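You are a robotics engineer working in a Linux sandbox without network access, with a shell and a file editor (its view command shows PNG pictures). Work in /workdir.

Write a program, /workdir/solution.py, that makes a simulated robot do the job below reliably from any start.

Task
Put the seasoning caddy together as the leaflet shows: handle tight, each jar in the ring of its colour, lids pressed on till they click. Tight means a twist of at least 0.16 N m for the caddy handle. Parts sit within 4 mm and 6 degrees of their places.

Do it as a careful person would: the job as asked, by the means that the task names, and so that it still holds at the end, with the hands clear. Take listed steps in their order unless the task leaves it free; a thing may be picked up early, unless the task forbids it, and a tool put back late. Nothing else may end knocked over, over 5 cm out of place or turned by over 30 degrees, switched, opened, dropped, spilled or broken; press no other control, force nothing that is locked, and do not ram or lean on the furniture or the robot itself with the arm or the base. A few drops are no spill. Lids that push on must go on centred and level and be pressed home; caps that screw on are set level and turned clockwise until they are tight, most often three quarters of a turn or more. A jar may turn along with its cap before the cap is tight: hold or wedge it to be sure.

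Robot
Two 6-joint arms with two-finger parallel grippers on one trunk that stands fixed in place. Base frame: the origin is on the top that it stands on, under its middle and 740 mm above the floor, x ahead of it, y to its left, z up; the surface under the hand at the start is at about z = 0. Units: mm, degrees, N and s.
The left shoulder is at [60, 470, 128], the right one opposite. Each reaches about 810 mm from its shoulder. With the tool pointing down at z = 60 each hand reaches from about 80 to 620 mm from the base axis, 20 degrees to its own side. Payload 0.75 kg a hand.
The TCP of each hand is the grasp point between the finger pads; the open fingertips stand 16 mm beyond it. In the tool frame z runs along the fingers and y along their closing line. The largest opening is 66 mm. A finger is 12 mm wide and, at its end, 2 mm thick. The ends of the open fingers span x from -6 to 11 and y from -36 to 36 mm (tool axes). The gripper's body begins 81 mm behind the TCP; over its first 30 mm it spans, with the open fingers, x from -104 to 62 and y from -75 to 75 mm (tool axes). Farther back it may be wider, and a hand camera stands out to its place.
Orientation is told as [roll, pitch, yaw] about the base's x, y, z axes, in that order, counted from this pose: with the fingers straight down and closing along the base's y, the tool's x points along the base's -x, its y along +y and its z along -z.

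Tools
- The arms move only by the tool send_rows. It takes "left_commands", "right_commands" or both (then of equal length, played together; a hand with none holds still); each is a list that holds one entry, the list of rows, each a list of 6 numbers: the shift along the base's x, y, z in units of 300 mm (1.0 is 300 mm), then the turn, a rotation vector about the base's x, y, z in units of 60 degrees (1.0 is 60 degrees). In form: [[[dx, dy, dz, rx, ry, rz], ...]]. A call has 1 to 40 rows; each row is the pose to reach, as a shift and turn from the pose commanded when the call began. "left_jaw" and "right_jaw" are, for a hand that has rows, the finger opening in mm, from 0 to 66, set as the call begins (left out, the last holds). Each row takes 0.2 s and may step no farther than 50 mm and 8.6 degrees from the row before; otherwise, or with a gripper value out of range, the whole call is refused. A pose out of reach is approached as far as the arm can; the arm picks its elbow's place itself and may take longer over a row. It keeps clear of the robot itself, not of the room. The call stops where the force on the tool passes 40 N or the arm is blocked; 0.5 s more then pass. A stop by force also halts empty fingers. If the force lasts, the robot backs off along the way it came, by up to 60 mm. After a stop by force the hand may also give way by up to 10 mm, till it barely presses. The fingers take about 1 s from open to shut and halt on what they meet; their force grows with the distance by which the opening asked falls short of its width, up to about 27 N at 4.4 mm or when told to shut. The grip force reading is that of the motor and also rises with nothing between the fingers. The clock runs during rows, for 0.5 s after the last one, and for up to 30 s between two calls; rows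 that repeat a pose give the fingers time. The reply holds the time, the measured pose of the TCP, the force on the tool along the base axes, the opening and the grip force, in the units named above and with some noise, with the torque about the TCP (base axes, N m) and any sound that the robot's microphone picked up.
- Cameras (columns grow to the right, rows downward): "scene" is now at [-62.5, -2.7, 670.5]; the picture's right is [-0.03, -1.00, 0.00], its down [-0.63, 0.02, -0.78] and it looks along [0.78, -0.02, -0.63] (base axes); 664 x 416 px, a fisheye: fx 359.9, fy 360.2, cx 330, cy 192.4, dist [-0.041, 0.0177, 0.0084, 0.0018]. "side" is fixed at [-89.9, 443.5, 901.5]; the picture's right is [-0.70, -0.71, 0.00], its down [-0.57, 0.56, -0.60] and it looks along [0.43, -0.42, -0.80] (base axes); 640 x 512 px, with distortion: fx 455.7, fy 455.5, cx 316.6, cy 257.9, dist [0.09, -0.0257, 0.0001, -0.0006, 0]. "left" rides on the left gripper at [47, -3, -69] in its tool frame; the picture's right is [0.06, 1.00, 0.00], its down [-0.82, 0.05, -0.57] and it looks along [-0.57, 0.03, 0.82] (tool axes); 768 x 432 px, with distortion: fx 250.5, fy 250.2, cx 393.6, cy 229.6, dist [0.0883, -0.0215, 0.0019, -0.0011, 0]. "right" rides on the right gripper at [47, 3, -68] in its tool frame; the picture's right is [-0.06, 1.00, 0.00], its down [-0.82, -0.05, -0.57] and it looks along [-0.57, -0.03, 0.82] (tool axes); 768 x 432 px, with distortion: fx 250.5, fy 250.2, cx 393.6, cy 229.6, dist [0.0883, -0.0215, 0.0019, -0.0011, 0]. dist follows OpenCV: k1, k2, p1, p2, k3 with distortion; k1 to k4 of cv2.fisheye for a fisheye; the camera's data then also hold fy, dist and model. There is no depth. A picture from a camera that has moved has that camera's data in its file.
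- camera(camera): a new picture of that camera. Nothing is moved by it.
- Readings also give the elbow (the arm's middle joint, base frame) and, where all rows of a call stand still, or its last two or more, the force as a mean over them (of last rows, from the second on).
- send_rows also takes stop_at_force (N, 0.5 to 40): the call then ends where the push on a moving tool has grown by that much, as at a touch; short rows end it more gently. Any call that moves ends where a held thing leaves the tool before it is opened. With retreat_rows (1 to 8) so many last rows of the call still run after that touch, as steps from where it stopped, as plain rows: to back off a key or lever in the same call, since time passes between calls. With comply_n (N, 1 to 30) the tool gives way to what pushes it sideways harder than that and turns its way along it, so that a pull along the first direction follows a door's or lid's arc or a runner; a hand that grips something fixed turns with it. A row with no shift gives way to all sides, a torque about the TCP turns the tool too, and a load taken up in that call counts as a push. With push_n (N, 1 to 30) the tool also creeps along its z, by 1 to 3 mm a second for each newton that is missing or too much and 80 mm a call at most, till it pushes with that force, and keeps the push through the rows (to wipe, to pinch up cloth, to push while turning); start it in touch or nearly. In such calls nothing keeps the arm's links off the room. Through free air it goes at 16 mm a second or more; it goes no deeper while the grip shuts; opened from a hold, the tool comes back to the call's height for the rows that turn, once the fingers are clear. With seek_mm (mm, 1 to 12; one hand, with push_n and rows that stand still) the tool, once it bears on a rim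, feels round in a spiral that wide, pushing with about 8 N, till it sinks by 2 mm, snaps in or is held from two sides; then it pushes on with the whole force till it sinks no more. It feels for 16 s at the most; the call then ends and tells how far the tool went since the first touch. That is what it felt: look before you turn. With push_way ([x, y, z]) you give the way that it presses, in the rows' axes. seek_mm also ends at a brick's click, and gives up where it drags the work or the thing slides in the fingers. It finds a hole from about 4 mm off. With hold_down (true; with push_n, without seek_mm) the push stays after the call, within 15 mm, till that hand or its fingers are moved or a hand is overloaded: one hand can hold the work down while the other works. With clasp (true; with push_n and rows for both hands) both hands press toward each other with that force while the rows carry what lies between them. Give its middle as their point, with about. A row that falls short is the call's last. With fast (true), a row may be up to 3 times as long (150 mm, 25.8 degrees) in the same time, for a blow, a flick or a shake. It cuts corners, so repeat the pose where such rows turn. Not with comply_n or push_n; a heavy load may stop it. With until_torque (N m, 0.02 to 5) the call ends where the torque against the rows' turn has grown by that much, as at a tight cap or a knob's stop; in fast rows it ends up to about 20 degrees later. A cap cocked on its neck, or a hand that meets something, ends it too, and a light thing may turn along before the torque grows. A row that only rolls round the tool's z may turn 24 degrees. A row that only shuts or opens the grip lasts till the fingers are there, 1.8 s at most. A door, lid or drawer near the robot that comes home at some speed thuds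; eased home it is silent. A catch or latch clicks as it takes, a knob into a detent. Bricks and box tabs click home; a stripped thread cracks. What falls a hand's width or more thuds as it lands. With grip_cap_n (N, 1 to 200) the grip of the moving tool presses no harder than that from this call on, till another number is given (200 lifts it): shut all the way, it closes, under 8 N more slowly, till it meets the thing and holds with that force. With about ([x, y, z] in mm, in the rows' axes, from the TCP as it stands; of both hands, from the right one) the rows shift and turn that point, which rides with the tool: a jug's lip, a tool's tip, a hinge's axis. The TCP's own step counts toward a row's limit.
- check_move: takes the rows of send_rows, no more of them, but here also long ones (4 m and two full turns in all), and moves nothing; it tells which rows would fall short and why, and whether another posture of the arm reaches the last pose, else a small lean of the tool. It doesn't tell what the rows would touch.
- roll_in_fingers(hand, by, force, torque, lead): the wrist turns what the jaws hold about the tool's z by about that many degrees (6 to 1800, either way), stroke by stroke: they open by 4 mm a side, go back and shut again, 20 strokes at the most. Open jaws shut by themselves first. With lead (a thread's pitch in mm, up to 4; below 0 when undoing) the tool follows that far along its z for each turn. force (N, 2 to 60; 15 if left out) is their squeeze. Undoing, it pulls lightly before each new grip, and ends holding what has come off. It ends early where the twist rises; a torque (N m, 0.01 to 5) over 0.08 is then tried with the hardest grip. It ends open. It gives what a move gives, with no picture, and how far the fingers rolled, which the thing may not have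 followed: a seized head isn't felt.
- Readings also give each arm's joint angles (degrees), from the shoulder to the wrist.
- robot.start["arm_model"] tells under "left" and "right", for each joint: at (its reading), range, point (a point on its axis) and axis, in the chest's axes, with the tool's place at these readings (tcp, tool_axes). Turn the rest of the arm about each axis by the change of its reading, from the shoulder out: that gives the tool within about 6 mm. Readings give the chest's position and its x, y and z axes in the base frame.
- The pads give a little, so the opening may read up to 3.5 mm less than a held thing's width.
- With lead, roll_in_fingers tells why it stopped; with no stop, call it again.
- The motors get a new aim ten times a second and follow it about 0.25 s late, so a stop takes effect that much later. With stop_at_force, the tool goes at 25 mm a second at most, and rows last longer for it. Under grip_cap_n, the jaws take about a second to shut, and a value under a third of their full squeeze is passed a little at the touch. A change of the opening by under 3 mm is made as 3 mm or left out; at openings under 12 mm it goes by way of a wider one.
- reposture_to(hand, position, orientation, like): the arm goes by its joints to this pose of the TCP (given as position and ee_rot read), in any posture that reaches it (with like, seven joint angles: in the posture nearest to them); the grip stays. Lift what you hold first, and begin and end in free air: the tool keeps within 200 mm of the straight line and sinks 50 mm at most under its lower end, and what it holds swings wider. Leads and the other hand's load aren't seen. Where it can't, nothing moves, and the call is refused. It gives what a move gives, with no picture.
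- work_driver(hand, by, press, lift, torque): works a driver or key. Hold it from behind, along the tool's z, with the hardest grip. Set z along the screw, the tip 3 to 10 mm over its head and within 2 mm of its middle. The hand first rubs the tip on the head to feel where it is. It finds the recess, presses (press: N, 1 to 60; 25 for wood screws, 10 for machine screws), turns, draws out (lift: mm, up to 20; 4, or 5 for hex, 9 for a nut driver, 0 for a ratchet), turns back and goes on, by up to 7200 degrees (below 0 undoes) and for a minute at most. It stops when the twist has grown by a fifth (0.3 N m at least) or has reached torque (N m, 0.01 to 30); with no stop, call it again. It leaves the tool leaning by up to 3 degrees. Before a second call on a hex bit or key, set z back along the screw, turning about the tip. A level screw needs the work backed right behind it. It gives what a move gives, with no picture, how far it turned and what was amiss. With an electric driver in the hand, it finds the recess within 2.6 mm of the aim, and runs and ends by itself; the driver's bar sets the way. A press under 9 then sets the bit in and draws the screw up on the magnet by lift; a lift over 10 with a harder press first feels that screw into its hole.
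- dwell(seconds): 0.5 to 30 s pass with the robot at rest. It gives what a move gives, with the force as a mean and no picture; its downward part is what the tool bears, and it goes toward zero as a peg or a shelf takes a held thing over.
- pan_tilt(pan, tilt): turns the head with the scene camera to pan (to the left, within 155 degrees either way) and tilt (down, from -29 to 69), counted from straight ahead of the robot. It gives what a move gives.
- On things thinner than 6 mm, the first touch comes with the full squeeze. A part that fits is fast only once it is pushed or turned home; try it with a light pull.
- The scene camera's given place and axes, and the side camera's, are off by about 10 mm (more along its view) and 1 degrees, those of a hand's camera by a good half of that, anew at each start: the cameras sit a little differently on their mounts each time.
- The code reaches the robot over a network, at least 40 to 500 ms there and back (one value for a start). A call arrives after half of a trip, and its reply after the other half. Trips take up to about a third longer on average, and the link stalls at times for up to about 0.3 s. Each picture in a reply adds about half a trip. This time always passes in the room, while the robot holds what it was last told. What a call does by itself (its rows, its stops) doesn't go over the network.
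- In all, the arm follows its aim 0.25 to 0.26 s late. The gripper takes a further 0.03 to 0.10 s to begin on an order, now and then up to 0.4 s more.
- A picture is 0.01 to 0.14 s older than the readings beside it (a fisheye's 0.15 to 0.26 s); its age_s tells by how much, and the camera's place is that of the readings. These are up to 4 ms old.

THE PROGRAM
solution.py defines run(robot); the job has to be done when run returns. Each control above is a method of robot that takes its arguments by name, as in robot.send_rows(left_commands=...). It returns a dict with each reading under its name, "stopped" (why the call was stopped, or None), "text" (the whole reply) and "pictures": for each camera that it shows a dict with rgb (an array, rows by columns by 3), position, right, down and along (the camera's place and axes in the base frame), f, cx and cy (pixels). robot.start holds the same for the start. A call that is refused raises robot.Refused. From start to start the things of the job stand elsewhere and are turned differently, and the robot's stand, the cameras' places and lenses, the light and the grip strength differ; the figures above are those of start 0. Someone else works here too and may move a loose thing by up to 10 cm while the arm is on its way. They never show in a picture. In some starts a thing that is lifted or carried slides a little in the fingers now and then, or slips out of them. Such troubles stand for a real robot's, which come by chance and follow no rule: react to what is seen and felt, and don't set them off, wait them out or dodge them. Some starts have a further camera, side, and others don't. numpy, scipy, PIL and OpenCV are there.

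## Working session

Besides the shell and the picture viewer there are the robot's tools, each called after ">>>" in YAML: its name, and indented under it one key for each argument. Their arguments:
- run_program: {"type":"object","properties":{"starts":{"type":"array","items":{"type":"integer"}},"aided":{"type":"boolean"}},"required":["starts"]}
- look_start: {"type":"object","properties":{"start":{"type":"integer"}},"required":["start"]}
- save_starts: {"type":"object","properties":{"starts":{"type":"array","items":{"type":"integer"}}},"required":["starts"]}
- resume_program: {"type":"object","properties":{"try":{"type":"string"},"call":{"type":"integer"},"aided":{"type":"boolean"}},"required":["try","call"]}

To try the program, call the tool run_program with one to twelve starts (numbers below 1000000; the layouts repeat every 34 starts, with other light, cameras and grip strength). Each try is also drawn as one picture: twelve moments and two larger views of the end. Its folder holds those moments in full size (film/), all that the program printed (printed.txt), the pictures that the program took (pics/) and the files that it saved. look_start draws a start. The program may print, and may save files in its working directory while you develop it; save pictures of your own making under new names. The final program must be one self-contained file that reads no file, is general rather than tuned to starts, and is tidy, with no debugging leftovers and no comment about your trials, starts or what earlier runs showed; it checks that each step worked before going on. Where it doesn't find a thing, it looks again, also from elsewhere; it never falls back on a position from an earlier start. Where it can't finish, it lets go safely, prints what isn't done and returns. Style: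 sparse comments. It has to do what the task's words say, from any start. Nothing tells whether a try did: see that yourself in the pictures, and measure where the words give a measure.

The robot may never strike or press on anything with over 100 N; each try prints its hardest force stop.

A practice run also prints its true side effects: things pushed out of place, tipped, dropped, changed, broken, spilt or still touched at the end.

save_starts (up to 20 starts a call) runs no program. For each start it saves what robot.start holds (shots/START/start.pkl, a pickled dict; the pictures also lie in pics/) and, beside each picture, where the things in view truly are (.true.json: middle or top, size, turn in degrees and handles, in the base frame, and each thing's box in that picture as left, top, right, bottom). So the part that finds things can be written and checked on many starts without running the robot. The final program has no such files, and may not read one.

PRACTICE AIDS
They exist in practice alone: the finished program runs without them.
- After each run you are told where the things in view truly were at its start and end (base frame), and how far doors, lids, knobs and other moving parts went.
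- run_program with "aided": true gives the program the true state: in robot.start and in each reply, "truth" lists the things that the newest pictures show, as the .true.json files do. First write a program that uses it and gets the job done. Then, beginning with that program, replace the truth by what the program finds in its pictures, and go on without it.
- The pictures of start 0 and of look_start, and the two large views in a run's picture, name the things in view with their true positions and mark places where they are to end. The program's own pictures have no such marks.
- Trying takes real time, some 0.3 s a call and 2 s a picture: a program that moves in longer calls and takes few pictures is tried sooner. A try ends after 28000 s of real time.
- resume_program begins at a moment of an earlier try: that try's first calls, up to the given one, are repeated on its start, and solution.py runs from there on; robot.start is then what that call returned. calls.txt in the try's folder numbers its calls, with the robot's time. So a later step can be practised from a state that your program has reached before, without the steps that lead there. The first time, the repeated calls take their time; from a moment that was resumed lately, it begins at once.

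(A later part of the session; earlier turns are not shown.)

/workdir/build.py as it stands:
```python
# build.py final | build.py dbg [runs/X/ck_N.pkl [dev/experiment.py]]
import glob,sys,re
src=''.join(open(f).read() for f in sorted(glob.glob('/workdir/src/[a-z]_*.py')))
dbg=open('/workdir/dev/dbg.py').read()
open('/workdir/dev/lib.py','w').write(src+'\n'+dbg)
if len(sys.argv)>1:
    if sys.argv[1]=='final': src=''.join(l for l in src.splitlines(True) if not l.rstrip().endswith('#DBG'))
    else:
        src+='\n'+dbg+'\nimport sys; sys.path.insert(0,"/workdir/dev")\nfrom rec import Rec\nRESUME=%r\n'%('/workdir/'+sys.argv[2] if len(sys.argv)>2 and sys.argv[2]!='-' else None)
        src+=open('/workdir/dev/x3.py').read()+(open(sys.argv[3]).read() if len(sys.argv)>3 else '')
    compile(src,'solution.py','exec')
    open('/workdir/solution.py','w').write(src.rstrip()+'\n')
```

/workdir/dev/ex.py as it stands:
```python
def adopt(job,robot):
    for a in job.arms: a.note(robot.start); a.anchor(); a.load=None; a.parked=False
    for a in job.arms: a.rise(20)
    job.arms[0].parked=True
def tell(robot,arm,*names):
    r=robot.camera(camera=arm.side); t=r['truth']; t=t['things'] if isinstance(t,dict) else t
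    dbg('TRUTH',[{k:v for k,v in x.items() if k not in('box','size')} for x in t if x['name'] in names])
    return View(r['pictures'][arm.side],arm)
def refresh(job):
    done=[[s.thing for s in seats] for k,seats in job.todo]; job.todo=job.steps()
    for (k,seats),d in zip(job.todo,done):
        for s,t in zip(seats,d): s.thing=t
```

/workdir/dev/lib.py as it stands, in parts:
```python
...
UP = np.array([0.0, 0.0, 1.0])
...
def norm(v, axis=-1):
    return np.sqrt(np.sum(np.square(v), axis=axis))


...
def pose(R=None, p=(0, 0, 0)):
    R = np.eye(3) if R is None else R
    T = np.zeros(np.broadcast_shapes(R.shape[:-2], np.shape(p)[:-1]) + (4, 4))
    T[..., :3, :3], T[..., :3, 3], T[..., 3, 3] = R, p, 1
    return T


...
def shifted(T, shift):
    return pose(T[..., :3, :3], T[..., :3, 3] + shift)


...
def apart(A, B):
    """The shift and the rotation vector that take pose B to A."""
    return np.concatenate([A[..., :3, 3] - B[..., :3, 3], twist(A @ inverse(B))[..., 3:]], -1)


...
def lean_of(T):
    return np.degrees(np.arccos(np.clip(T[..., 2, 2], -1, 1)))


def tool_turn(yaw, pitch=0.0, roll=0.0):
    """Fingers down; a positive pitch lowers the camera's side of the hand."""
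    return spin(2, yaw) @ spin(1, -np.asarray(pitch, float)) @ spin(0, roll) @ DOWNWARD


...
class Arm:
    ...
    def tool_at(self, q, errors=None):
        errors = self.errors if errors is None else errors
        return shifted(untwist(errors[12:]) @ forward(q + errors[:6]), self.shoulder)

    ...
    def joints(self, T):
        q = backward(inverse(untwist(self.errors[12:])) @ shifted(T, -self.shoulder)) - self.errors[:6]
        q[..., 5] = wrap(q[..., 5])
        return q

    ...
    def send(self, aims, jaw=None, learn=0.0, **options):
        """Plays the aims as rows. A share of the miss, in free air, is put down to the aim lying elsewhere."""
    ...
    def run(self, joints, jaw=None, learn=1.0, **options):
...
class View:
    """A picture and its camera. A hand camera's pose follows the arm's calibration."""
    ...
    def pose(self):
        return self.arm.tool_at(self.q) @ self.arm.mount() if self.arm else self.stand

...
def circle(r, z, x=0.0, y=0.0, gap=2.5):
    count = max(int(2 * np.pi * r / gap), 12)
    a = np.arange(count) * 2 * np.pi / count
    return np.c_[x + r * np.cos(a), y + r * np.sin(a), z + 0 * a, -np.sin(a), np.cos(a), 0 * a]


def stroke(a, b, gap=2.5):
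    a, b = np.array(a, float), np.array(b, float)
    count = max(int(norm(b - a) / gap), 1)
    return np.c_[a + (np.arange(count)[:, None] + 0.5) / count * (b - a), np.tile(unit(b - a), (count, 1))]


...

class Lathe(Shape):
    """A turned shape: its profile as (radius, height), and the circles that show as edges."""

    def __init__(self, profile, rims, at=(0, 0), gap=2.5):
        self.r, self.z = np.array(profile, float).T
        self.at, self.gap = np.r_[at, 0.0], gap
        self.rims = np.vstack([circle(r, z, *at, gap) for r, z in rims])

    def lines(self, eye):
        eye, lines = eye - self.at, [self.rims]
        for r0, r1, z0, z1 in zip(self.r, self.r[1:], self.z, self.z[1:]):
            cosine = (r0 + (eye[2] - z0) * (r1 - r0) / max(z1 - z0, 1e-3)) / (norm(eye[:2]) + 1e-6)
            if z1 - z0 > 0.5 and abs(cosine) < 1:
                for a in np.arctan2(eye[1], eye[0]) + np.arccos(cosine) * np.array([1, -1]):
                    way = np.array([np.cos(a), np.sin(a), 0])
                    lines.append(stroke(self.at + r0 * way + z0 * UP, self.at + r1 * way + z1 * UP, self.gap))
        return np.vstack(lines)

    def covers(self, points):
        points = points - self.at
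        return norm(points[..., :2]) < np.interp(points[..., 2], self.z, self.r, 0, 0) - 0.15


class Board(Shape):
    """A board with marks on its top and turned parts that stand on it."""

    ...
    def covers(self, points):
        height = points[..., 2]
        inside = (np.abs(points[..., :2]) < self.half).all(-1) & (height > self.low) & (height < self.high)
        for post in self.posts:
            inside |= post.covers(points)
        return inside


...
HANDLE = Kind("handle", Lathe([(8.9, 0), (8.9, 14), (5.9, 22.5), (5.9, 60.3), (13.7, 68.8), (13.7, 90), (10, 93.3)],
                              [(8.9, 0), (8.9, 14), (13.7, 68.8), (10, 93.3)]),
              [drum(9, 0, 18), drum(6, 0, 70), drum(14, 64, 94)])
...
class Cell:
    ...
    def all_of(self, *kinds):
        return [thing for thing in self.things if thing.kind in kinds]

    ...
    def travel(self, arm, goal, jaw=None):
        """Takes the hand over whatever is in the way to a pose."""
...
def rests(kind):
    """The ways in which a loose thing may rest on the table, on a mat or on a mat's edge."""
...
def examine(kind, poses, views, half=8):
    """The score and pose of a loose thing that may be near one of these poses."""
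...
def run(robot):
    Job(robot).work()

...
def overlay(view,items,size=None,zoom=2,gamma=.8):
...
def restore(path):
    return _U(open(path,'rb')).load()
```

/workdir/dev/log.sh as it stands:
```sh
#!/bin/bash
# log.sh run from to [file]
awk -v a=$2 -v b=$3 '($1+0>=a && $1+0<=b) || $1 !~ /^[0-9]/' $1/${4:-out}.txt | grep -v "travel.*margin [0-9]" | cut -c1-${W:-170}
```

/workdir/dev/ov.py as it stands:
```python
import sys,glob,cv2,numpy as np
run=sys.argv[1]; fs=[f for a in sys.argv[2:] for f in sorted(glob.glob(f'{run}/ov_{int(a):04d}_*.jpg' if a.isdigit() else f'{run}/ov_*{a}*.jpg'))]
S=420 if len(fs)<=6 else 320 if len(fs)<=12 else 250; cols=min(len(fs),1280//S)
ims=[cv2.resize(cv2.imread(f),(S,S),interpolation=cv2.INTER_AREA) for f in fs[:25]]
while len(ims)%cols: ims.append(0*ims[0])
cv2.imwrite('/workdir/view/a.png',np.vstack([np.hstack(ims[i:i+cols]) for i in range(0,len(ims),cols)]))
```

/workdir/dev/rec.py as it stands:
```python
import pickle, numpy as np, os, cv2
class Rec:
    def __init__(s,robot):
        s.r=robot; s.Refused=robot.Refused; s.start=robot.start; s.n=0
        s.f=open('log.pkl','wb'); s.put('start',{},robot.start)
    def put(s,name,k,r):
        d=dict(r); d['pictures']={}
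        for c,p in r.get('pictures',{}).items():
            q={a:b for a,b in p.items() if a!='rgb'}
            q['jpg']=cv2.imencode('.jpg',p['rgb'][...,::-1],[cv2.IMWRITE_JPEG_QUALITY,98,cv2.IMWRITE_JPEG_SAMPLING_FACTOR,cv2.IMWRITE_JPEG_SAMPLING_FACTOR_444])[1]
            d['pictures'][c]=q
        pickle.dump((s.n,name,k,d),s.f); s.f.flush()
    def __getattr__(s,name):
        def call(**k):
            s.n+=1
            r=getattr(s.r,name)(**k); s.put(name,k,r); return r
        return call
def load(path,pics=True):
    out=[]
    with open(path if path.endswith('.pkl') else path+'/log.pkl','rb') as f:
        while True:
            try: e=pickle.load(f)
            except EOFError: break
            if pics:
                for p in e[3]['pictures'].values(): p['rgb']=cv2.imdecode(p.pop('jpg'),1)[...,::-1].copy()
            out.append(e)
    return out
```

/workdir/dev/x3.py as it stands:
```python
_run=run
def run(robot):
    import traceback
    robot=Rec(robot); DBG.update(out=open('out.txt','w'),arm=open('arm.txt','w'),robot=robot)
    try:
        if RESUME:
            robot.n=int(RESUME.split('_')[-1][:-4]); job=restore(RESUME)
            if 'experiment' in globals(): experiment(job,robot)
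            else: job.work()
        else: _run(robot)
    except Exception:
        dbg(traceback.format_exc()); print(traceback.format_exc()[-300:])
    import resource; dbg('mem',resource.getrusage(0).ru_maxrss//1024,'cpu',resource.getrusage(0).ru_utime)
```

```bash
cd /workdir && W=250 dev/log.sh runs/017_start5 0 999; python3 dev/ov.py runs/017_start5 _
```

```text
233 find_large plate 0.76 [3.7 -3.4 0 0 0 2.5]
233 plan handle [495 143 11.9] 86.25 left hold 4 cost 12.78 0.04 0.00 to [304 -137 52.0] 0.00 True
236   spot handle 0.37 [0.3 -0.9 -0.4 0.7 -0.9 -0.2]
238     arrive [-2.4 -1.9 -2.6] 3.08
239     arrive [2.3 1.3 1.2] 2.66
240     arrive [-0.4 -0.2 -2.5] 0.49
241   closed 26.10 [-1.0 -0.9 -2.0 0.4 -0.3 -0.1]
244   load 26.10 0.44 91 [0.2 -0.2 0.5 0 -0.2 -0.7] 0.31 60 [2.1 0 -3.9 0 14.1 0.1] 
244   caddy 0.85 134 [-0.1 0.5 -0.3 0 0 0.1] 0.85 134 [-0.1 0.5 -0.3 0 0 0.1]
245     arrive [0.7 0.8 1.4] 1.12
246     arrive [0.9 -1.3 -2.5] 1.59
247     arrive [1.6 -0.6 1.1] 1.69
248     arrive [-2.5 0.6 -4.4] 2.59
249     sink 9.61 [1.1 -3.3 1.5] [0.2 -0.2]
251     arrive [-1.7 -0.1 1.7] 1.69
252     arrive [1.8 -0.7 4.8] 1.93
253     arrive [0.3 -0.5 0.6] 0.60
254     sink 12.76 [0.4 -1.1 0] [0 -0.2]
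255     sink 11.23 [0.1 -1.2 0] [-0.1 -0.5]
256     sink 9.55 [0.6 -0.5 -0.3] [-0.3 -0.6]
257     sink 9.43 [0 0.9 0.5] [-0.5 -1.1]
259     arrive [-1.7 -1.7 6.1] 2.41
260     arrive [0 0.4 -0.8] 0.40
261     sink 10.58 [0.2 -0.1 -0.2] [0.6 -0.7]
262     sink 9.48 [0 -2.2 0.5] [0.4 -1.1]
263     sink 9.45 [0.5 -2.9 1.9] [0.5 -1.2]
266   load 26.10 0.64 89 [0.3 0.4 0.1 0 -0.9 0.3] 0.32 57 [2.9 0.2 -6.8 0 15.2 -0.7] 
266   caddy 0.84 111 [-0.2 -0.1 0.1 0 0 0] 0.84 111 [-0.2 -0.1 0.1 0 0 0]
267     arrive [-0.6 -1.5 3.0] 1.66
268     arrive [-0.4 1.0 0.2] 1.06
269     arrive [-2.5 0.2 -2.3] 2.52
270     arrive [0.1 0.2 -0.3] 0.20
271     sink 12.84 [0.3 -0.8 1.3] [0.1 0.6]
272     sink 11.55 [0 -0.9 0.6] [-0.2 0.3]
273     sink 9.93 [-1.7 3.7 0.6] [0.8 1.0]
274     sink 9.95 [0.1 2.8 1.8] [1.2 0.8]
276     arrive [4.2 -0.3 3.9] 4.21
277     arrive [-1.3 1.1 -2.6] 1.68
278     arrive [0 -0.8 1.2] 0.81
279     sink 13.29 [-0.1 0.3 0.4] [0.6 0.8]
280     sink 9.98 [-0.7 3.7 -1.3] [0.5 0.7]
281     sink 9.80 [-0.1 -1.5 1.3] [0.4 0.2]
283     arrive [-0.5 0.2 3.0] 0.53
284     sink 16.59 [0.7 -0.6 0.4] [0.1 0.1]
287   load 26.10 0.61 89 [0.4 -0.1 -0.1 0 -0.2 -0.1] 0.55 82 [1.7 -0.2 -5.5 0 2.3 -0.2] 
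287   caddy 0.86 113 [0.1 -0.1 0.1 0 0 0] 0.86 113 [0.1 -0.1 0.1 0 0 0]
288     arrive [-0.6 0.2 4.8] 0.62
289     arrive [-0.5 1.0 -0.8] 1.08
290     arrive [-0.1 -0.1 -1.5] 0.19
291     sink 11.30 [0.6 -1.1 1.4] [-0.3 0.1]
292     sink 10.11 [0.6 -1.0 0] [-0.2 0.3]
293     sink 10.01 [0.3 -3.9 3.3] [0 0.1]
295     arrive [1.6 -1.5 5.5] 2.19
296     arrive [0.3 -0.3 2.2] 0.44
297     sink 13.81 [1.0 -1.7 -0.3] [-0.4 0]
298     sink 10.63 [0.7 1.1 -1.1] [-0.4 0.7]
299     sink 10.03 [0.2 -0.8 1.5] [-0.5 0.1]
301     arrive [-2.5 0.6 2.3] 2.56
302     arrive [-0.3 -1.1 4.1] 1.14
303     arrive [0.5 -0.7 1.2] 0.87
304     sink 12.95 [0.2 -0.4 -0.1] [0 -0.4]
305     sink 10.12 [1.1 -2.2 -0.5] [0.1 -0.6]
306     sink 10.03 [0.2 -1.0 1.2] [0.2 -0.9]
309   load 26.10 0.55 89 [0.2 -0.1 -1.0 0 0.2 0.2] 0.45 63 [1.5 0 -5.7 0 15.1 1.7] 
309   caddy 0.83 114 [0 0.1 -0.3 0 0 0] 0.83 114 [0 0.1 -0.3 0 0 0]
310     arrive [-2.8 1.0 5.3] 2.95
311     arrive [0.9 -0.1 -1.1] 0.95
312     arrive [0.7 -1.0 -1.3] 1.25
313     arrive [0.4 0.1 -1.4] 0.45
314     sink 10.99 [0 -0.5 1.2] [-0.2 0.2]
315     sink 11.04 [-1.8 7.6 -1.6] [0.2 0.1]
317     arrive [-2.2 -1.4 3.8] 2.59
318     arrive [1.0 -0.5 2.8] 1.15
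319     arrive [0.5 0 -0.4] 0.51
320     sink 10.83 [0.6 -2.3 1.3] [-0.2 0.6]
321     sink 11.00 [-1.0 1.3 1.6] [-0.1 0]
323     arrive [-2.1 -1.9 5.6] 2.86
324     arrive [0.7 0.2 1.1] 0.69
325     sink 11.75 [0.6 2.0 -0.6] [-0.1 0]
326     sink 11.06 [0.9 -1.5 1.8] [-0.1 -0.4]
327 RETRY the handle doesn't go into its place
329   load 26.10 0.64 90 [-0.4 0.1 0.9 0 -0.3 -0.3] 0.64 90 [-0.5 0.1 1.0 0 -0.3 -0.3] 
330     arrive [-2.4 -1.3 -1.0] 2.72
331     sink 0.53 [0.6 0.4 3.2] [0.5 -0.4]
332     sink 0.54 [2.0 0.1 6.2] [0.5 -0.4]
335   spot handle 0.43 [-2.5 -1.6 -0.3 0 -0.9 -0.3]
342 find_large plate 0.75 [0.4 -0.5 0 0 0 -0.1]
342 plan handle [257 118 22.4] 85.11 left hold 6 cost 9.08 0.02 0.00 to [305 -137 51.7] 0.00 True
345   spot handle 0.40 [0.4 0.3 -0.1 0 -0.2 0]
347     arrive [-1.3 -0.4 -0.8] 1.34
348     arrive [-1.5 0.1 2.1] 1.51
349     arrive [-0.7 -0.2 0] 0.75
351   closed 26.10 [-0.5 -0.1 1.7 0.2 -0.2 -0.1]
354   load 26.10 0.49 62 [0.4 -0.1 0.2 -0.1 -0.5 -0.4] 0.61 15 [6.1 0 -9.2 0 11.7 0.1] 
354   caddy 0.90 193 [-0.2 0.5 0.2 -0.1 -0.1 0.1] 0.90 193 [-0.2 0.5 0.2 -0.1 -0.1 0.1]
355     arrive [4.5 -0.6 -1.9] 4.55
356     arrive [2.0 1.7 -3.7] 2.59
357     arrive [0.5 2.3 -3.8] 2.41
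358     arrive [-0.9 -0.5 3.3] 1.00
359     sink 16.54 [0 -1.8 -0.5] [-0.2 0]
360     sink 15.83 [0 -1.7 -0.4] [-0.3 0.1]
361     sink 14.92 [0.7 -1.1 -1.0] [-0.4 0]
362     sink 14.20 [0.9 -1.4 0.3] [-0.3 0.1]
363     sink 13.70 [0.2 1.8 -1.6] [-0.3 0.1]
365     arrive [-1.4 -2.2 3.3] 2.62
366     arrive [1.0 0 1.8] 1.00
367     arrive [0.1 1.7 -3.9] 1.66
368     arrive [0.2 0.4 1.4] 0.45
369     sink 14.45 [-0.2 -2.2 1.0] [-0.5 -0.5]
370     sink 12.02 [-0.2 0 -0.6] [-0.6 -0.1]
371     sink 10.52 [0 0.8 -0.1] [-0.3 -0.4]
372     sink 10.23 [-0.6 2.8 2.4] [-0.3 -1.3]
374     arrive [-0.5 0.3 0.7] 0.56
375     sink 13.43 [1.1 -1.5 2.1] [-0.3 -0.9]
376     sink 11.52 [1.3 -3.2 1.8] [-0.4 -0.6]
377     sink 10.08 [1.4 -5.6 4.3] [-0.1 -0.7]
378     sink 9.97 [-3.1 8.4 -1.3] [-0.1 0]
381   load 26.10 0.33 67 [0.3 -0.3 0.1 0.1 -1.8 0.6] 0.46 16 [5.9 0.1 -11.1 0 8.9 0.2] 
381   caddy 0.93 176 [-0.2 -0.2 0.2 -0.1 -0.1 0] 0.93 176 [-0.2 -0.2 0.2 -0.1 -0.1 0]
382     arrive [-0.6 1.0 -3.7] 1.12
383     arrive [-2.0 0.2 -1.7] 2.01
384     arrive [0.7 -0.7 3.6] 0.99
385     arrive [-0.7 0 -1.0] 0.73
386     sink 12.87 [0.6 -2.9 0.3] [-0.1 -0.5]
388     arrive [0.4 0.1 2.7] 0.40
389     sink 14.16 [1.0 -2.1 -0.1] [-0.3 0.5]
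390     sink 12.08 [0.7 2.3 -0.8] [-0.2 0]
391     sink 10.27 [0.7 0 -1.1] [-0.2 -0.1]
392     sink 10.05 [0.2 -2.5 2.2] [0 -0.5]
394     arrive [-0.2 -3.0 8.9] 3.02
395     arrive [0.4 -0.8 -0.8] 0.92
396     arrive [-0.9 -0.2 -3.6] 0.89
397     arrive [-0.7 -1.1 -3.6] 1.28
398     sink 10.08 [1.7 -8.1 2.1] [0.4 -1.1]
401   load 26.10 0.41 71 [-0.1 -0.1 0.7 0 -1.5 -0.4] 0.61 15 [6.0 0 -10.5 0 9.2 0.2] 
401   caddy 0.93 173 [-0.1 0.3 -0.3 -0.1 -0.1 0] 0.93 173 [-0.1 0.3 -0.3 -0.1 -0.1 0]
402     arrive [0.4 0.5 0.6] 0.66
403     sink 13.16 [1.1 -3.8 2.0] [-0.2 -0.3]
404     sink 12.86 [0.6 -0.9 1.9] [-0.2 -0.2]
406     arrive [-3.6 0.5 1.3] 3.62
407     arrive [1.2 0 2.1] 1.18
408     arrive [0.9 1.4 -2.0] 1.61
409     arrive [0.6 -0.1 -0.4] 0.61
410     sink 12.49 [0.6 -1.0 0.5] [0.2 -0.2]
411     sink 11.24 [-0.3 -0.2 0.2] [0.2 0.2]
412     sink 10.09 [-2.4 8.7 -1.2] [0.3 0.6]
413     sink 10.12 [0.6 1.0 1.6] [0.2 0]
415     arrive [-0.3 0.9 -2.1] 0.89
416     arrive [-0.1 2.8 -2.8] 2.81
417     arrive [-0.9 0 0.5] 0.86
418     sink 12.08 [-1.0 1.7 1.4] [0.3 0.5]
419     sink 10.67 [0.1 -1.3 0.9] [0.6 -0.4]
420     sink 9.79 [3.1 -11.2 -0.1] [0.3 -0.7]
421     sink 9.83 [0.6 -3.2 3.2] [0.1 -0.4]
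424   load 26.10 0.58 68 [1.0 0 -1.6 0 -1.1 -0.1] 0.68 16 [5.4 0 -9.3 0 14.0 0.2] 
424   caddy 0.93 152 [0.2 -0.3 0.2 -0.1 0 -0.1] 0.93 152 [0.2 -0.3 0.2 -0.1 0 -0.1]
425     arrive [0.1 1.4 3.4] 1.44
426     arrive [0.1 0.2 2.0] 0.19
427     sink 14.52 [0.7 -0.6 0.5] [0.2 -0.5]
428     sink 12.29 [0.2 -2.0 0.9] [0.2 0]
429     sink 11.53 [0.3 -1.3 3.5] [0.1 -0.4]
430     sink 11.52 [0.5 -3.2 4.3] [0.3 -0.6]
432     arrive [0.2 -2.3 6.0] 2.33
433     arrive [-0.4 -0.5 0.9] 0.62
434     sink 12.67 [0.9 -0.9 0.5] [-0.2 -0.5]
435     sink 11.76 [1.2 0.7 0.3] [-0.1 -0.9]
436     sink 11.76 [-0.2 1.5 2.2] [-0.1 -1.0]
438     arrive [-0.8 0.3 1.1] 0.87
439     arrive [-1.8 -0.7 0.5] 1.91
440     arrive [0.9 0.4 -1.0] 0.95
441     sink 12.59 [0.6 -2.7 0.7] [0 -0.5]
442 RETRY the handle doesn't go into its place
444   load 26.10 0.59 70 [-0.2 0.3 0 0 -0.4 0.2] 0.40 17 [4.5 0.3 -6.8 0 15.3 0.6] 
445     arrive [-1.9 -0.5 -0.6] 1.95
446     sink 1.22 [0.4 -0.8 3.5] [0.3 0.4]
447     sink 1.24 [3.2 -1.9 7.6] [0.4 0.5]
450   spot handle 0.40 [-3.7 -0.3 -0.3 0 -0.6 0.1]
457 find_large plate 0.78 [0.3 -0.2 0 0 0 -0.1]
457 plan handle [256 120 22.2] 85.39 left hold 6 cost 9.14 0.02 0.00 to [305 -137 51.9] 0.00 True
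460   spot handle 0.39 [0.4 0.1 -0.1 0 -0.2 0]
462     arrive [-1.3 -0.9 -1.9] 1.59
463     arrive [2.4 1.8 0.7] 2.99
464     arrive [-1.0 -0.2 -0.3] 0.98
466   closed 26.10 [-0.6 -0.4 1.8 0.1 -0.3 0]
469   load 26.10 0.43 63 [0.1 0 0.1 -0.1 -0.3 -0.8] 0.67 15 [6.1 0.1 -9.2 0 12.2 0.2] 
469   caddy 0.90 190 [-0.4 0.3 0.1 -0.1 -0.1 0.1] 0.91 190 [-0.4 0.3 0.1 -0.1 -0.1 0.1]
470     arrive [1.3 -0.7 -0.8] 1.45
471     arrive [1.7 -0.4 -3.9] 1.76
472     arrive [0.3 0.3 -0.9] 0.47
473     sink 9.98 [0.8 -5.0 1.5] [-0.1 0]
474     sink 10.09 [1.4 -4.3 2.9] [0.5 -0.6]
476     arrive [-0.3 -0.7 2.1] 0.77
477     arrive [-0.5 1.3 -0.9] 1.41
478     arrive [0.5 -0.2 1.3] 0.58
479     sink 15.29 [0.5 -1.5 1.4] [0.1 -0.7]
481     arrive [0.1 0.3 0.5] 0.29
482     sink 12.79 [1.5 -2.6 1.5] [-0.3 -0.3]
483     sink 11.58 [0.8 -1.6 0.7] [0 0]
484     sink 11.31 [-0.1 -2.0 3.0] [-0.2 -0.5]
487   load 26.10 0.23 61 [-0.6 0.4 -0.2 0 -0.3 0.3] 0.72 15 [6.2 0 -9.1 0 11.5 0] 
487   caddy 0.93 179 [0.2 0.2 0.1 0 -0.1 0] 0.93 179 [0.2 0.2 0.1 0 -0.1 0]
488     arrive [-0.3 -1.2 5.1] 1.22
489     arrive [0.1 2.0 -0.6] 2.01
490     arrive [0.9 -0.4 1.9] 0.99
491     arrive [0.3 1.3 -0.6] 1.31
492     sink 9.51 [1.5 0.4 -0.6] [-0.6 0.8]
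493     sink 8.71 [-2.2 10.5 -2.7] [-0.7 -0.4]
494     sink 8.83 [-1.2 3.5 2.3] [-0.7 -1.0]
496     arrive [-0.9 0.1 -1.5] 0.89
497     arrive [0.1 0.2 0.8] 0.25
498     sink 14.43 [0.2 -2.7 0.7] [-0.1 -0.5]
500     arrive [-0.9 -2.7 7.2] 2.83
501     arrive [1.8 0.4 0.8] 1.80
502     arrive [-0.1 -0.5 -2.5] 0.52
503     sink 9.54 [0.6 -1.5 1.3] [0.2 -0.5]
504     sink 9.53 [-0.3 -1.6 1.7] [0.5 -0.8]
507   load 26.10 0.32 60 [-0.1 -0.1 -0.5 0.1 0.4 0.8] 0.72 15 [6.1 -0.4 -9.2 -0.1 9.1 -0.9] 
507   caddy 0.94 177 [0.1 -0.1 -0.2 0 -0.1 0] 0.93 177 [0.1 -0.1 -0.2 0 -0.1 0]
508     arrive [1.4 0.5 6.5] 1.51
509     arrive [0.9 -0.3 -1.4] 0.95
510     arrive [0.4 -0.5 -1.2] 0.69
511     sink 10.37 [-0.5 4.2 -1.5] [0.4 1.1]
512     sink 9.87 [0.2 0.4 0.1] [0.8 0.9]
514     arrive [0.7 -0.4 0.6] 0.80
515     arrive [0.7 -1.1 4.8] 1.29
516     arrive [-0.5 1.3 -1.6] 1.41
517     arrive [-2.7 0.7 -2.3] 2.76
518     sink 11.06 [0.5 -3.3 0.2] [0.2 -0.2]
520     arrive [1.3 0.8 -3.5] 1.52
521     arrive [-1.6 -1.4 8.8] 2.17
522     arrive [-0.7 -0.3 4.8] 0.73
523     arrive [1.4 -0.7 2.4] 1.55
524     sink 13.62 [0.5 -1.9 1.4] [-0.3 -0.3]
525     sink 10.32 [0.2 1.0 1.4] [0 -0.9]
526     sink 9.79 [0.1 -3.7 3.1] [0.6 -1.7]
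529   load 26.10 0.27 61 [0 0 0.1 0 0.7 -0.2] 0.50 57 [6.3 0.2 -5.2 -0.2 2.2 -1.6] alt
529   caddy 0.92 174 [-0.2 0.1 -0.1 0 0 0] 0.93 174 [-0.2 0.1 -0.1 0 -0.1 0]
530     arrive [0.4 0.8 4.6] 0.88
531     arrive [-1.4 -1.3 4.9] 1.90
532     arrive [2.0 -1.9 4.7] 2.78
533     arrive [0.8 0.1 4.7] 0.83
534     sink 18.63 [0.4 -0.9 0.4] [0.2 -0.4]
536     arrive [-1.4 -1.9 4.7] 2.37
537     arrive [-0.3 -2.1 4.7] 2.10
538     arrive [0.6 -2.2 4.6] 2.25
539     arrive [-0.5 -0.8 4.5] 0.96
540     sink 18.44 [0.8 -1.5 1.9] [0.4 -0.5]
542     arrive [4.7 -0.5 3.7] 4.75
543     arrive [4.3 -0.4 3.6] 4.27
544     arrive [3.3 0.4 3.0] 3.36
545     arrive [2.2 1.2 3.2] 2.55
546     sink 16.99 [3.1 -5.1 0.8] [0.7 -0.7]
547 RETRY the handle doesn't go into its place
549   load 26.40 0.41 54 [0.4 -0.4 -1.0 -0.1 0.1 -1.0] 0.72 15 [1.7 -0.3 -4.9 -0.1 8.7 -0.5] 
550     arrive [-2.8 0.5 -2.3] 2.82
551     sink 1.53 [1.1 1.2 5.4] [0.1 0]
554   spot handle 0.41 [-10.7 -1.4 -0.3 0.8 -0.8 -1.1]
561 find_large plate 0.75 [0.3 1.9 0 0 0 0.1]
561 plan handle [250 118 22.7] 84.82 left hold 6 cost 9.03 0.01 0.00 to [305 -134 51.8] 0.10 True
564   spot handle 0.40 [-0.8 -0.6 -0.4 0 0 0]
566     arrive [-4.1 -1.1 -1.4] 4.23
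567     arrive [-0.7 -0.5 -1.2] 0.82
569   closed 26.10 [-0.7 -0.3 0.8 0.3 0.1 -0.3]
572   load 26.10 0.51 58 [1.4 -0.1 -1.2 0 -0.7 -0.1] 0.50 15 [6.0 0 -8.9 0 15.1 0.1] 
572   caddy 0.87 186 [-0.2 0.3 0.2 0 0 0] 0.86 186 [-0.2 0.3 0.2 0 0 0]
573     arrive [0.1 -0.8 -0.8] 0.85
574     arrive [2.8 0.1 -1.9] 2.79
575     arrive [0.3 1.8 -0.4] 1.85
576     arrive [-1.7 0.4 -0.5] 1.70
577     sink 9.98 [1.8 -3.4 -0.2] [0.4 0.3]
578     sink 7.37 [0.3 2.3 -1.5] [0.3 0.6]
579     sink 6.55 [0.4 -1.7 -0.3] [0.5 0.2]
580     sink 5.04 [0.9 -1.8 -0.2] [0.8 -0.1]
581     sink 4.00 [-1.8 3.6 3.0] [-0.8 -0.1]
582     sink 3.99 [-1.4 -0.9 2.9] [-0.8 0]
585   spot handle 0.14 [-3.0 -1.1 0 0 0 0]
585 RETRY the handle is not where it was thought to be
585 Traceback (most recent call last):
  File "solution.py", line 1518, in fill
    self.put(arm, stop)
    ~~~~~~~~^^^^^^^^^^^
  File "solution.py", line 1468, in put
    return self.let_go(arm, seat, turned)
           ~~~~~~~~~~~^^^^^^^^^^^^^^^^^^^
  File "solution.py", line 1493, in let_go
    self.spot(thing, view)
    ~~~~~~~~~^^^^^^^^^^^^^
  File "solution.py", line 1387, in spot
    raise Retry("the " + thing.name + " is not where it was thought to be", thing)
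<run_path>.Retry: the handle is not where it was thought to be

During handling of the above exception, another exception occurred:

Traceback (most recent call last):
  File "solution.py", line 1653, in run
    if 'experiment' in globals(): experiment(job,robot)
                                  ~~~~~~~~~~^^^^^^^^^^^
  File "solution.py", line 1673, in experiment
    job.fill(*job.todo[2])
    ~~~~~~~~^^^^^^^^^^^^^^
  File "solution.py", line 1524, in fill
    raise GiveUp(str(why))
<run_path>.GiveUp: the handle is not where it was thought to be

585 mem 174 cpu 13.70
```

```bash
cd /workdir && W=200 dev/log.sh runs/017_start5 243 263 arm | sed 's/left //; s/learn //; s/ w 26.10//'; python3 dev/ov.py runs/017_start5 244 354 585
```

```text
243 32 1.00 miss [0 -1.0 12.2 -0.7 0.1 -1.4] dq [4.1 -12.2 -1.2 -16.2 -13.1 23.4] q [-77.4 31.1 73.8 61.2 37.6 112] F [-2.8 9.6 -1.1] 
245 5 1.00 miss [1.2 0.6 1.3 0.2 0.4 0.1] dq [1.8 -1.1 -3.2 -12.0 1.3 11.9] q [-77.7 33.2 75.6 65.8 37.8 107] F [0.1 -0.2 1.7] 
246 5 0.60 miss [1.0 -1.2 -2.4 -0.2 0 0.1] dq [0.7 4.2 -2.1 3.6 -1.6 -5.5] q [-77.8 33.8 75.8 67.3 37.5 105] F [0.3 1.0 1.4] 
247 5 0.60 miss [1.3 -1.0 1.1 0.3 -0.2 0.1] dq [0.5 2.7 -7.2 -6.0 3.7 10.5] q [-77.9 33.6 75.2 66.4 38.1 107] F [-1.2 0.2 2.3] 
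248 5 0.60 miss [-2.1 0.1 -4.3 0.3 0.2 -0.1] dq [-1.7 1.7 3.5 0.4 -1.0 -2.5] q [-78.1 33.5 76.3 67.0 37.6 105] F [0.5 -5.1 0.5] 
249 2 0.00 miss [0.2 -0.3 3.5 -0.3 -0.4 -0.1] dq [-0.1 -2.7 0.6 5.5 -0.8 -2.8] q [-78.1 33.5 76.7 68.2 37.3 104] F [1.1 -3.3 2.0] 
250 2 1.00 miss [0.9 1.1 -2.8 0.5 -0.2 0.4] dq [-0.1 2.5 0.3 1.7 4.5 -0.7] q [-78.1 33.0 75.8 66.4 38.4 107] F [0.5 -1.0 -4.4] 
251 5 1.00 miss [-1.6 0.5 1.7 -0.5 0 -0.4] dq [-0.5 -5.2 7.8 7.6 -5.9 -9.0] q [-77.9 32.8 76.7 67.7 37.1 105] F [0.8 -2.4 2.2] 
252 5 0.60 miss [1.6 -0.3 4.7 -0.3 -0.1 0.2] dq [1.2 -1.9 -4.4 -3.0 1.8 4.1] q [-77.7 33.2 75.5 66.6 37.8 106] F [-0.1 -1.4 2.5] 
253 5 0.60 miss [0.5 -0.4 0.6 -0.1 0.1 0.1] dq [0.5 0.5 -2.3 -2.8 0.3 1.4] q [-77.8 33.4 75.7 66.7 37.7 106] F [0 0.2 2.7] 
254 2 0.00 miss [0 -0.3 1.6 0 -0.1 -0.1] dq [0.1 -1.0 -1.0 -1.2 -0.2 2.7] q [-77.8 33.5 75.9 67.2 37.4 105] F [0.4 -1.1 2.7] 
255 2 0.00 miss [-0.2 -0.6 1.9 0 -0.1 -0.1] dq [-0.2 -0.7 -2.1 -2.1 0.5 4.3] q [-77.8 33.7 75.9 67.5 37.4 105] F [0.1 -1.2 2.7] 
256 2 0.00 miss [-0.1 -0.5 1.8 -0.1 -0.1 0] dq [-0.5 -0.4 -2.2 -0.5 1.4 1.3] q [-77.9 33.8 76.0 67.9 37.4 104] F [0.6 -0.5 2.4] 
257 2 0.00 miss [-0.5 -1.1 3.4 -0.1 -0.2 -0.1] dq [-1.0 -1.0 -3.4 -1.1 1.5 3.9] q [-77.9 33.9 76.0 68.2 37.3 104] F [0 0.9 3.2] 
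258 2 1.00 miss [1.4 0.2 -4.8 0.4 -0.1 0.1] dq [1.2 4.6 0.5 3.1 -0.4 -2.0] q [-77.8 33.6 75.2 66.5 37.9 107] F [1.3 -0.8 -4.6] 
259 5 1.00 miss [-1.7 -1.0 6.0 -0.5 0 -0.3] dq [-1.3 -4.9 -1.5 -2.9 -0.9 3.5] q [-78.0 32.8 76.0 66.7 37.5 106] F [1.3 -2.6 2.4] w 26.40 
260 5 0.60 miss [0 0 -0.7 0.2 0 0.2] dq [-0.7 1.7 -2.2 -2.2 3.7 2.2] q [-77.9 33.4 75.9 66.8 38.0 106] F [0.1 0.1 2.5] w 26.40 
261 2 0.00 miss [0.6 -0.7 0.8 -0.1 0 0] dq [0.4 0.9 -2.8 -1.3 0.2 1.9] q [-77.9 33.8 75.9 67.4 37.8 105] F [0.2 -0.1 2.3] w 26.40 
262 2 0.00 miss [0.4 -1.1 2.4 -0.2 -0.3 -0.1] dq [0 0 -2.5 3.0 -0.3 -0.3] q [-77.9 33.9 76.1 68.3 37.6 104] F [0 -2.2 3.0] 
263 2 0.00 miss [0.4 -1.4 3.5 -0.4 -0.4 -0.4] dq [0.4 -1.3 -1.2 6.0 -3.1 -1.6] q [-77.9 33.8 76.3 68.8 37.3 104] F [0.5 -2.9 4.4] 
```

View /workdir/view/a.png

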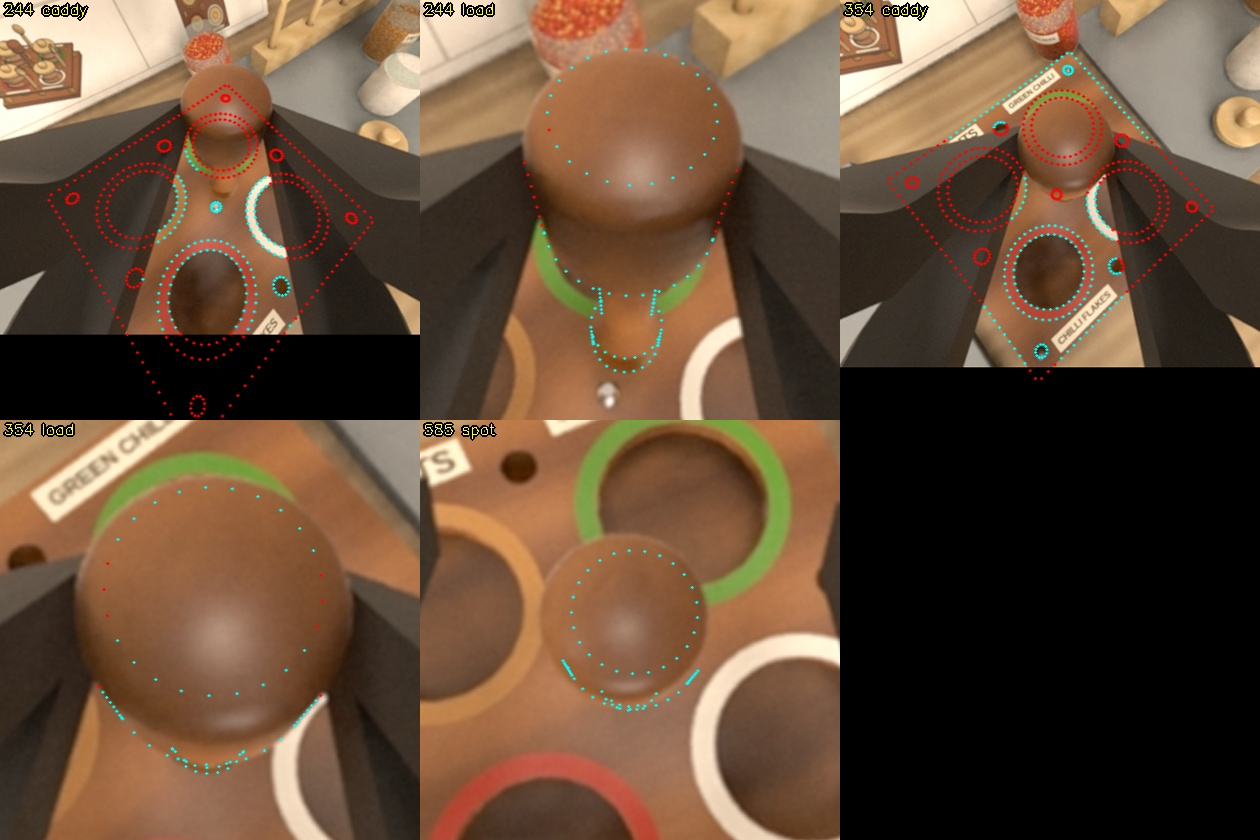

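```bash
cd /workdir && cat dev/ex.py > dev/e6.py; cat >> dev/e6.py <<'E'
def experiment(job,robot):
    adopt(job,robot); rng=np.random.default_rng(0); out=[]
    L,R=job.arms
    goals=[(L,L.tool_at(np.array([-77.8,30.4,72.7,66.7,37.7,106]))),(R,pose(tool_turn(90),(300,-130,120))),(R,pose(tool_turn(60),(330,20,130))),(R,pose(tool_turn(0),(300,-330,160)))]
    S=[(6,.35,.15,.15,[1,1,.5,0,0]),(12,.5,.5,.5,[1,1,.5,0,0]),(20,.7,.8,1.2,[1,1,.66,.33,0,0]),(20,.7,.8,1.2,[1,1,.66,.33,.2,.1,0,0]),(20,.7,.8,1.2,[1,1,0,0])]
    for g,(arm,T0) in enumerate(goals):
        job.travel(arm,shifted(T0,20*UP))
        for s,(h,w,m,r,prof) in enumerate(S):
            res=[]
            for k in range(11):
                T=shifted(T0,np.r_[rng.uniform(-2,2,2),0]); q=arm.joints(T)
                back=arm.joints(shifted(T,h*UP))-q; back=np.where(back<0,-1,1)*np.maximum(np.abs(back),[w,m,m,r,r,r])
                arm.run(q+back*np.array(prof)[:,None],learn=1.0 if k==0 else 0.0)
                a=np.r_[apart(arm.tool,T),arm.q-q]
                a0=arm.aim
                for j in (1,2):
                    arm.send((a0+arm.joints(shifted(T,-3.5*j*UP))-q)[None][[0,0]])
                b=np.r_[apart(arm.tool,shifted(T,-7*UP)),arm.q-arm.joints(shifted(T,-7*UP))]
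                if k: res.append(np.r_[a,b])
            res=np.array(res); out.append((g,s,res)); d=res[:,12:]-res[:,:12]
            dbg(g,s,'sd',res[:,:6].std(0),'q',10*res[:,6:12].std(0),'| descent mean',d[:,:3].mean(0),'sd',d[:,:3].std(0),'end sd',res[:,12:15].std(0))
        dbg(arm.q)
    pickle.dump(out,open('land.pkl','wb'))
E
python3 build.py dbg runs/011_start5/ck_225.pkl dev/e6.py
```

```text
(no output)
```

>>> resume_program:
  try: "010_start5"
  call: 180

```text
start 5: the program ran to its end; ended at 1325 s after 668 calls; force stops 0; side effects: none; picture: runs/018_start5/film.png
truly, at the start (base frame, mm): caddy base middle [300.0, -130.0, 31.0], turned -90.0 degrees; brass spacer middle [167.0, 232.0, 13.0], turned -54.0 degrees; brass spacer middle [440.0, 229.0, 23.0], turned -114.0 degrees; brass spacer middle [515.0, 274.0, 13.0], turned -156.0 degrees; brass spacer middle [331.0, 305.0, 13.0], turned 80.0 degrees; jar holder plate middle [325.0, 110.0, 23.0], turned -90.0 degrees; chilli flake jar middle [446.0, -231.0, 38.0], turned -152.0 degrees; seasoning spoon middle [420.0, -310.0, 65.0], turned -90.0 degrees; sugar jar middle [288.0, -382.0, 43.0], turned 77.0 degrees; seasoning spoon middle [420.0, -380.0, 65.0], turned -90.0 degrees; peanut jar middle [340.0, -456.0, 43.0], turned -90.0 degrees; seasoning spoon middle [420.0, -450.0, 65.0], turned -90.0 degrees; green chilli jar middle [268.0, -603.0, 33.0], turned 141.0 degrees; seasoning spoon middle [420.0, -520.0, 65.0], turned -90.0 degrees; caddy handle middle [492.0, 149.0, 12.0], turned 141.0 degrees; jar lid middle [251.0, -463.0, 23.0], turned 5.0 degrees
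truly, at the end (base frame, mm): caddy base middle [302.0, -128.0, 31.0], turned -88.0 degrees; brass spacer middle [219.0, -52.0, 31.0], turned -151.0 degrees; brass spacer middle [378.0, -45.0, 31.0], turned 56.0 degrees; jar holder plate middle [303.0, -129.0, 37.0], turned -88.0 degrees; chilli flake jar middle [446.0, -231.0, 38.0], turned -152.0 degrees; seasoning spoon middle [420.0, -310.0, 65.0], turned -90.0 degrees; sugar jar middle [288.0, -382.0, 43.0], turned 77.0 degrees; seasoning spoon middle [420.0, -380.0, 65.0], turned -90.0 degrees; peanut jar middle [340.0, -456.0, 43.0], turned -90.0 degrees; seasoning spoon middle [420.0, -450.0, 65.0], turned -90.0 degrees; green chilli jar middle [268.0, -603.0, 33.0], turned 141.0 degrees; caddy handle middle [492.0, 149.0, 12.0], turned 141.0 degrees; jar lid middle [251.0, -463.0, 23.0], turned 5.0 degrees; jar lid middle [250.0, -326.0, 23.0], turned 29.0 degrees; jar lid middle [155.0, -262.0, 13.0], turned 62.0 degrees; jar lid middle [178.0, -594.0, 13.0], turned -32.0 degrees
```

```bash
cd /workdir && W=250 dev/log.sh runs/018_start5 0 9999 | cut -d' ' -f2-
```

```text
0 0 sd [0.8 0.8 1.0 0.1 0.1 0.1] q [0.9 1.5 3.3 2.8 1.8 2.9] | descent mean [0 0.3 1.6] sd [0.4 0.5 0.8] end sd [0.9 0.7 1.2]
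0 1 sd [0.6 0.6 1.8 0.2 0.2 0.1] q [0.8 1.4 2.7 2.8 1.5 3.3] | descent mean [-0.1 0.1 1.7] sd [0.2 0.6 1.9] end sd [0.5 0.6 0.7]
0 2 sd [0.8 0.7 1.2 0.1 0.1 0.1] q [1.2 1.4 2.2 2.5 2.5 2.7] | descent mean [0 -0.1 1.0] sd [0.3 0.5 1.1] end sd [0.9 0.6 0.6]
0 3 sd [0.7 0.6 0.8 0.1 0.1 0.1] q [0.8 1.1 2.9 3.4 2.4 3.5] | descent mean [0.1 0.3 1.5] sd [0.4 0.7 1.0] end sd [0.6 0.8 0.5]
0 4 sd [1.3 0.7 1.1 0.1 0.1 0.1] q [1.2 1.6 4.0 3.8 1.9 4.6] | descent mean [-0.1 0.1 0.4] sd [0.4 0.6 0.7] end sd [1.2 0.5 1.2]
[-78.2 30.5 73.6 68.2 37.9 104]
1 0 sd [0.7 0.9 0.7 0.1 0.1 0.1] q [1.4 1.3 2.0 1.0 1.5 0.8] | descent mean [0.1 0.4 0.9] sd [0.4 0.4 0.7] end sd [0.7 0.9 0.4]
1 1 sd [0.7 0.5 0.6 0.1 0.1 0] q [0.9 1.4 2.7 0.9 2.2 1.0] | descent mean [-0.1 0.2 -0.2] sd [0.2 0.2 0.7] end sd [0.6 0.4 0.5]
1 2 sd [1.0 0.7 0.8 0.1 0.1 0.1] q [1.4 1.5 3.0 1.1 2.4 2.0] | descent mean [-0.1 0 0.4] sd [0.3 0.5 0.8] end sd [0.9 0.5 0.3]
1 3 sd [0.8 0.3 0.6 0.1 0.2 0.1] q [0.3 1.3 2.1 1.7 1.7 1.8] | descent mean [-0.3 0.1 0.4] sd [0.4 0.7 0.8] end sd [0.6 0.5 0.6]
1 4 sd [1.4 1.2 1.0 0.1 0.1 0.1] q [1.7 3.0 4.3 1.1 2.6 1.8] | descent mean [-0.1 0.1 -0.3] sd [0.7 0.9 1.0] end sd [1.1 0.8 0.8]
[55.2 14.0 93.6 2.2 71.6 -36.1]
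2 0 sd [0.5 0.6 2.3 0.2 0.2 0.1] q [0.7 3.6 4.4 0.8 2.6 1.4] | descent mean [0.1 0.1 -1.7] sd [0.3 0.5 1.8] end sd [0.5 0.5 1.2]
2 1 sd [0.3 0.6 0.6 0.1 0.1 0.1] q [0.6 3.7 6.9 1.0 4.5 1.2] | descent mean [0.2 0.5 0.5] sd [0.3 0.5 0.9] end sd [0.4 0.5 1.0]
2 2 sd [0.6 0.8 1.1 0.1 0.1 0.1] q [0.6 3.2 6.4 0.8 4.0 1.4] | descent mean [0.2 0.5 0.3] sd [0.3 0.5 1.9] end sd [0.6 0.4 1.3]
2 3 sd [0.9 0.7 0.8 0.1 0.1 0.1] q [0.8 2.1 4.7 0.8 2.7 1.1] | descent mean [0.3 0.4 1.0] sd [0.3 0.5 1.9] end sd [0.7 0.4 1.2]
2 4 sd [0.8 0.4 1.0 0.1 0.1 0.1] q [0.6 3.1 5.9 0.8 3.5 0.9] | descent mean [-0.2 -0.2 0] sd [0.2 0.3 0.9] end sd [0.8 0.4 0.7]
[60.9 46.7 36.6 2.2 95.6 0.1]
3 0 sd [0.6 0.5 0.4 0.1 0.1 0.2] q [1.0 1.3 1.1 1.0 1.6 2.1] | descent mean [0.1 0.1 -0.2] sd [0.5 0.2 0.8] end sd [0.4 0.5 0.5]
3 1 sd [0.9 0.8 0.4 0.1 0.1 0.2] q [2.0 0.9 1.2 0.9 1.2 2.8] | descent mean [-0.2 0.1 -0.2] sd [0.4 0.3 0.7] end sd [0.6 0.6 0.5]
3 2 sd [0.6 0.7 0.6 0.1 0.1 0.2] q [1.5 2.0 1.3 1.1 1.0 2.6] | descent mean [0 0.2 0.6] sd [0.7 0.5 0.7] end sd [0.3 0.8 0.7]
3 3 sd [0.7 0.6 0.7 0.1 0.1 0.1] q [1.2 1.8 1.4 1.0 1.5 1.8] | descent mean [-0.1 0.1 0.4] sd [0.6 0.4 0.6] end sd [0.6 0.7 0.5]
3 4 sd [1.1 0.6 0.8 0.1 0.1 0.1] q [2.1 2.4 2.0 1.0 1.9 2.4] | descent mean [-0.4 0.2 -0.1] sd [0.8 0.4 0.6] end sd [0.9 0.7 0.6]
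[30.8 -13.8 119 2.4 74.2 29.7]
mem 86 cpu 2.97
```

```bash
cd /workdir && python3 - <<'E'
def sub(f,a,b,n=1):
    s=open(f).read(); assert a in s,(f,a); open(f,'w').write(s.replace(a,b,n))
f='src/d_shapes.py'
s=open(f).read(); a=s.index('class Lathe'); b=s.index('    def covers(self, points):\n        points = points - self.at')
s=s[:a]+'''class Lathe(Shape):
    """A turned shape: its profile as (radius, height), and the circles that show as edges even off its outline."""

    def __init__(self, profile, rims, at=(0, 0), gap=2.5):
        self.r, self.z = np.array(profile, float).T
        self.at, self.gap = np.r_[at, 0.0], gap
        self.rims = np.vstack([circle(r, z, *at, gap) for r, z in rims])
        normals = np.c_[np.r_[0, np.diff(self.z), 0], np.r_[-1, -np.diff(self.r), 1]]
        self.bends = [(circle(r, z, *at, gap), r, z, normals[i:i + 2]) for i, (r, z) in enumerate(profile) if (r, z) not in rims]

    def lines(self, eye):
        eye, lines = eye - self.at, [self.rims]
        for ring, r, z, normals in self.bends:
            facing = np.outer((ring[:, :2] - self.at[:2]) @ eye[:2] / r - r, normals[:, 0]) + (eye[2] - z) * normals[:, 1]
            lines.append(ring[facing.prod(1) < 0])
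        for r0, r1, z0, z1 in zip(self.r, self.r[1:], self.z, self.z[1:]):
            cosine = (r0 + (eye[2] - z0) * (r1 - r0) / max(z1 - z0, 1e-3)) / (norm(eye[:2]) + 1e-6)
            if z1 - z0 > 0.5 and abs(cosine) < 1:
                gap = self.gap * norm(eye - z0 * UP) / np.sqrt(abs(norm(eye[:2]) ** 2 - r0 ** 2) + 1)
                for a in np.arctan2(eye[1], eye[0]) + np.arccos(cosine) * np.array([1, -1]):
                    way = np.array([np.cos(a), np.sin(a), 0])
                    lines.append(stroke(self.at + r0 * way + z0 * UP, self.at + r1 * way + z1 * UP, gap))
        return np.vstack(lines)

'''+s[b:]
open(f,'w').write(s)
sub(f,"[(8.9, 0), (8.9, 14), (13.7, 68.8), (10, 93.3)]","[(8.9, 0)]")
E
python3 build.py; cat > dev/t38.py <<'E'
import sys; sys.path.insert(0,'/workdir/dev')
from lib import *
from rec import load
job=restore('runs/011_start5/ck_225.pkl'); arm=job.arms[0]
L={n:r for n,name,k,r in load('runs/017_start5') if name=='camera'}
h=job.all_of(HANDLE)[0]; ims=[]
arm.width=48
for n,M0 in ((236,h.pose),(345,None),(450,None)):
    v=View(L[n]['pictures']['left'],arm)
    if M0 is None: sc,M=examine(HANDLE,shifted(rests(HANDLE),[257,118,0])-0,[v],40)
    else: sc,M=examine(HANDLE,[M0],[v],8)
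    print(sc,lean_of(M),M[:3,3])
    ims.append(cv2.resize(overlay(v,[(HANDLE.shape,M)],200,3.2,.7),(640,640)))
cv2.imwrite('view/a.png',np.hstack(ims[:2]))
E
python3 dev/t38.py
```

```text
0.489316463470459 86.11381370506217 [457.72239147 112.57768306   8.66435704]
0.5259943061693487 85.21648926211778 [209.71553418 118.68264398  17.85046495]
0.5011476516723633 85.42461266826719 [208.74532278 119.67016534  17.92332474]
```

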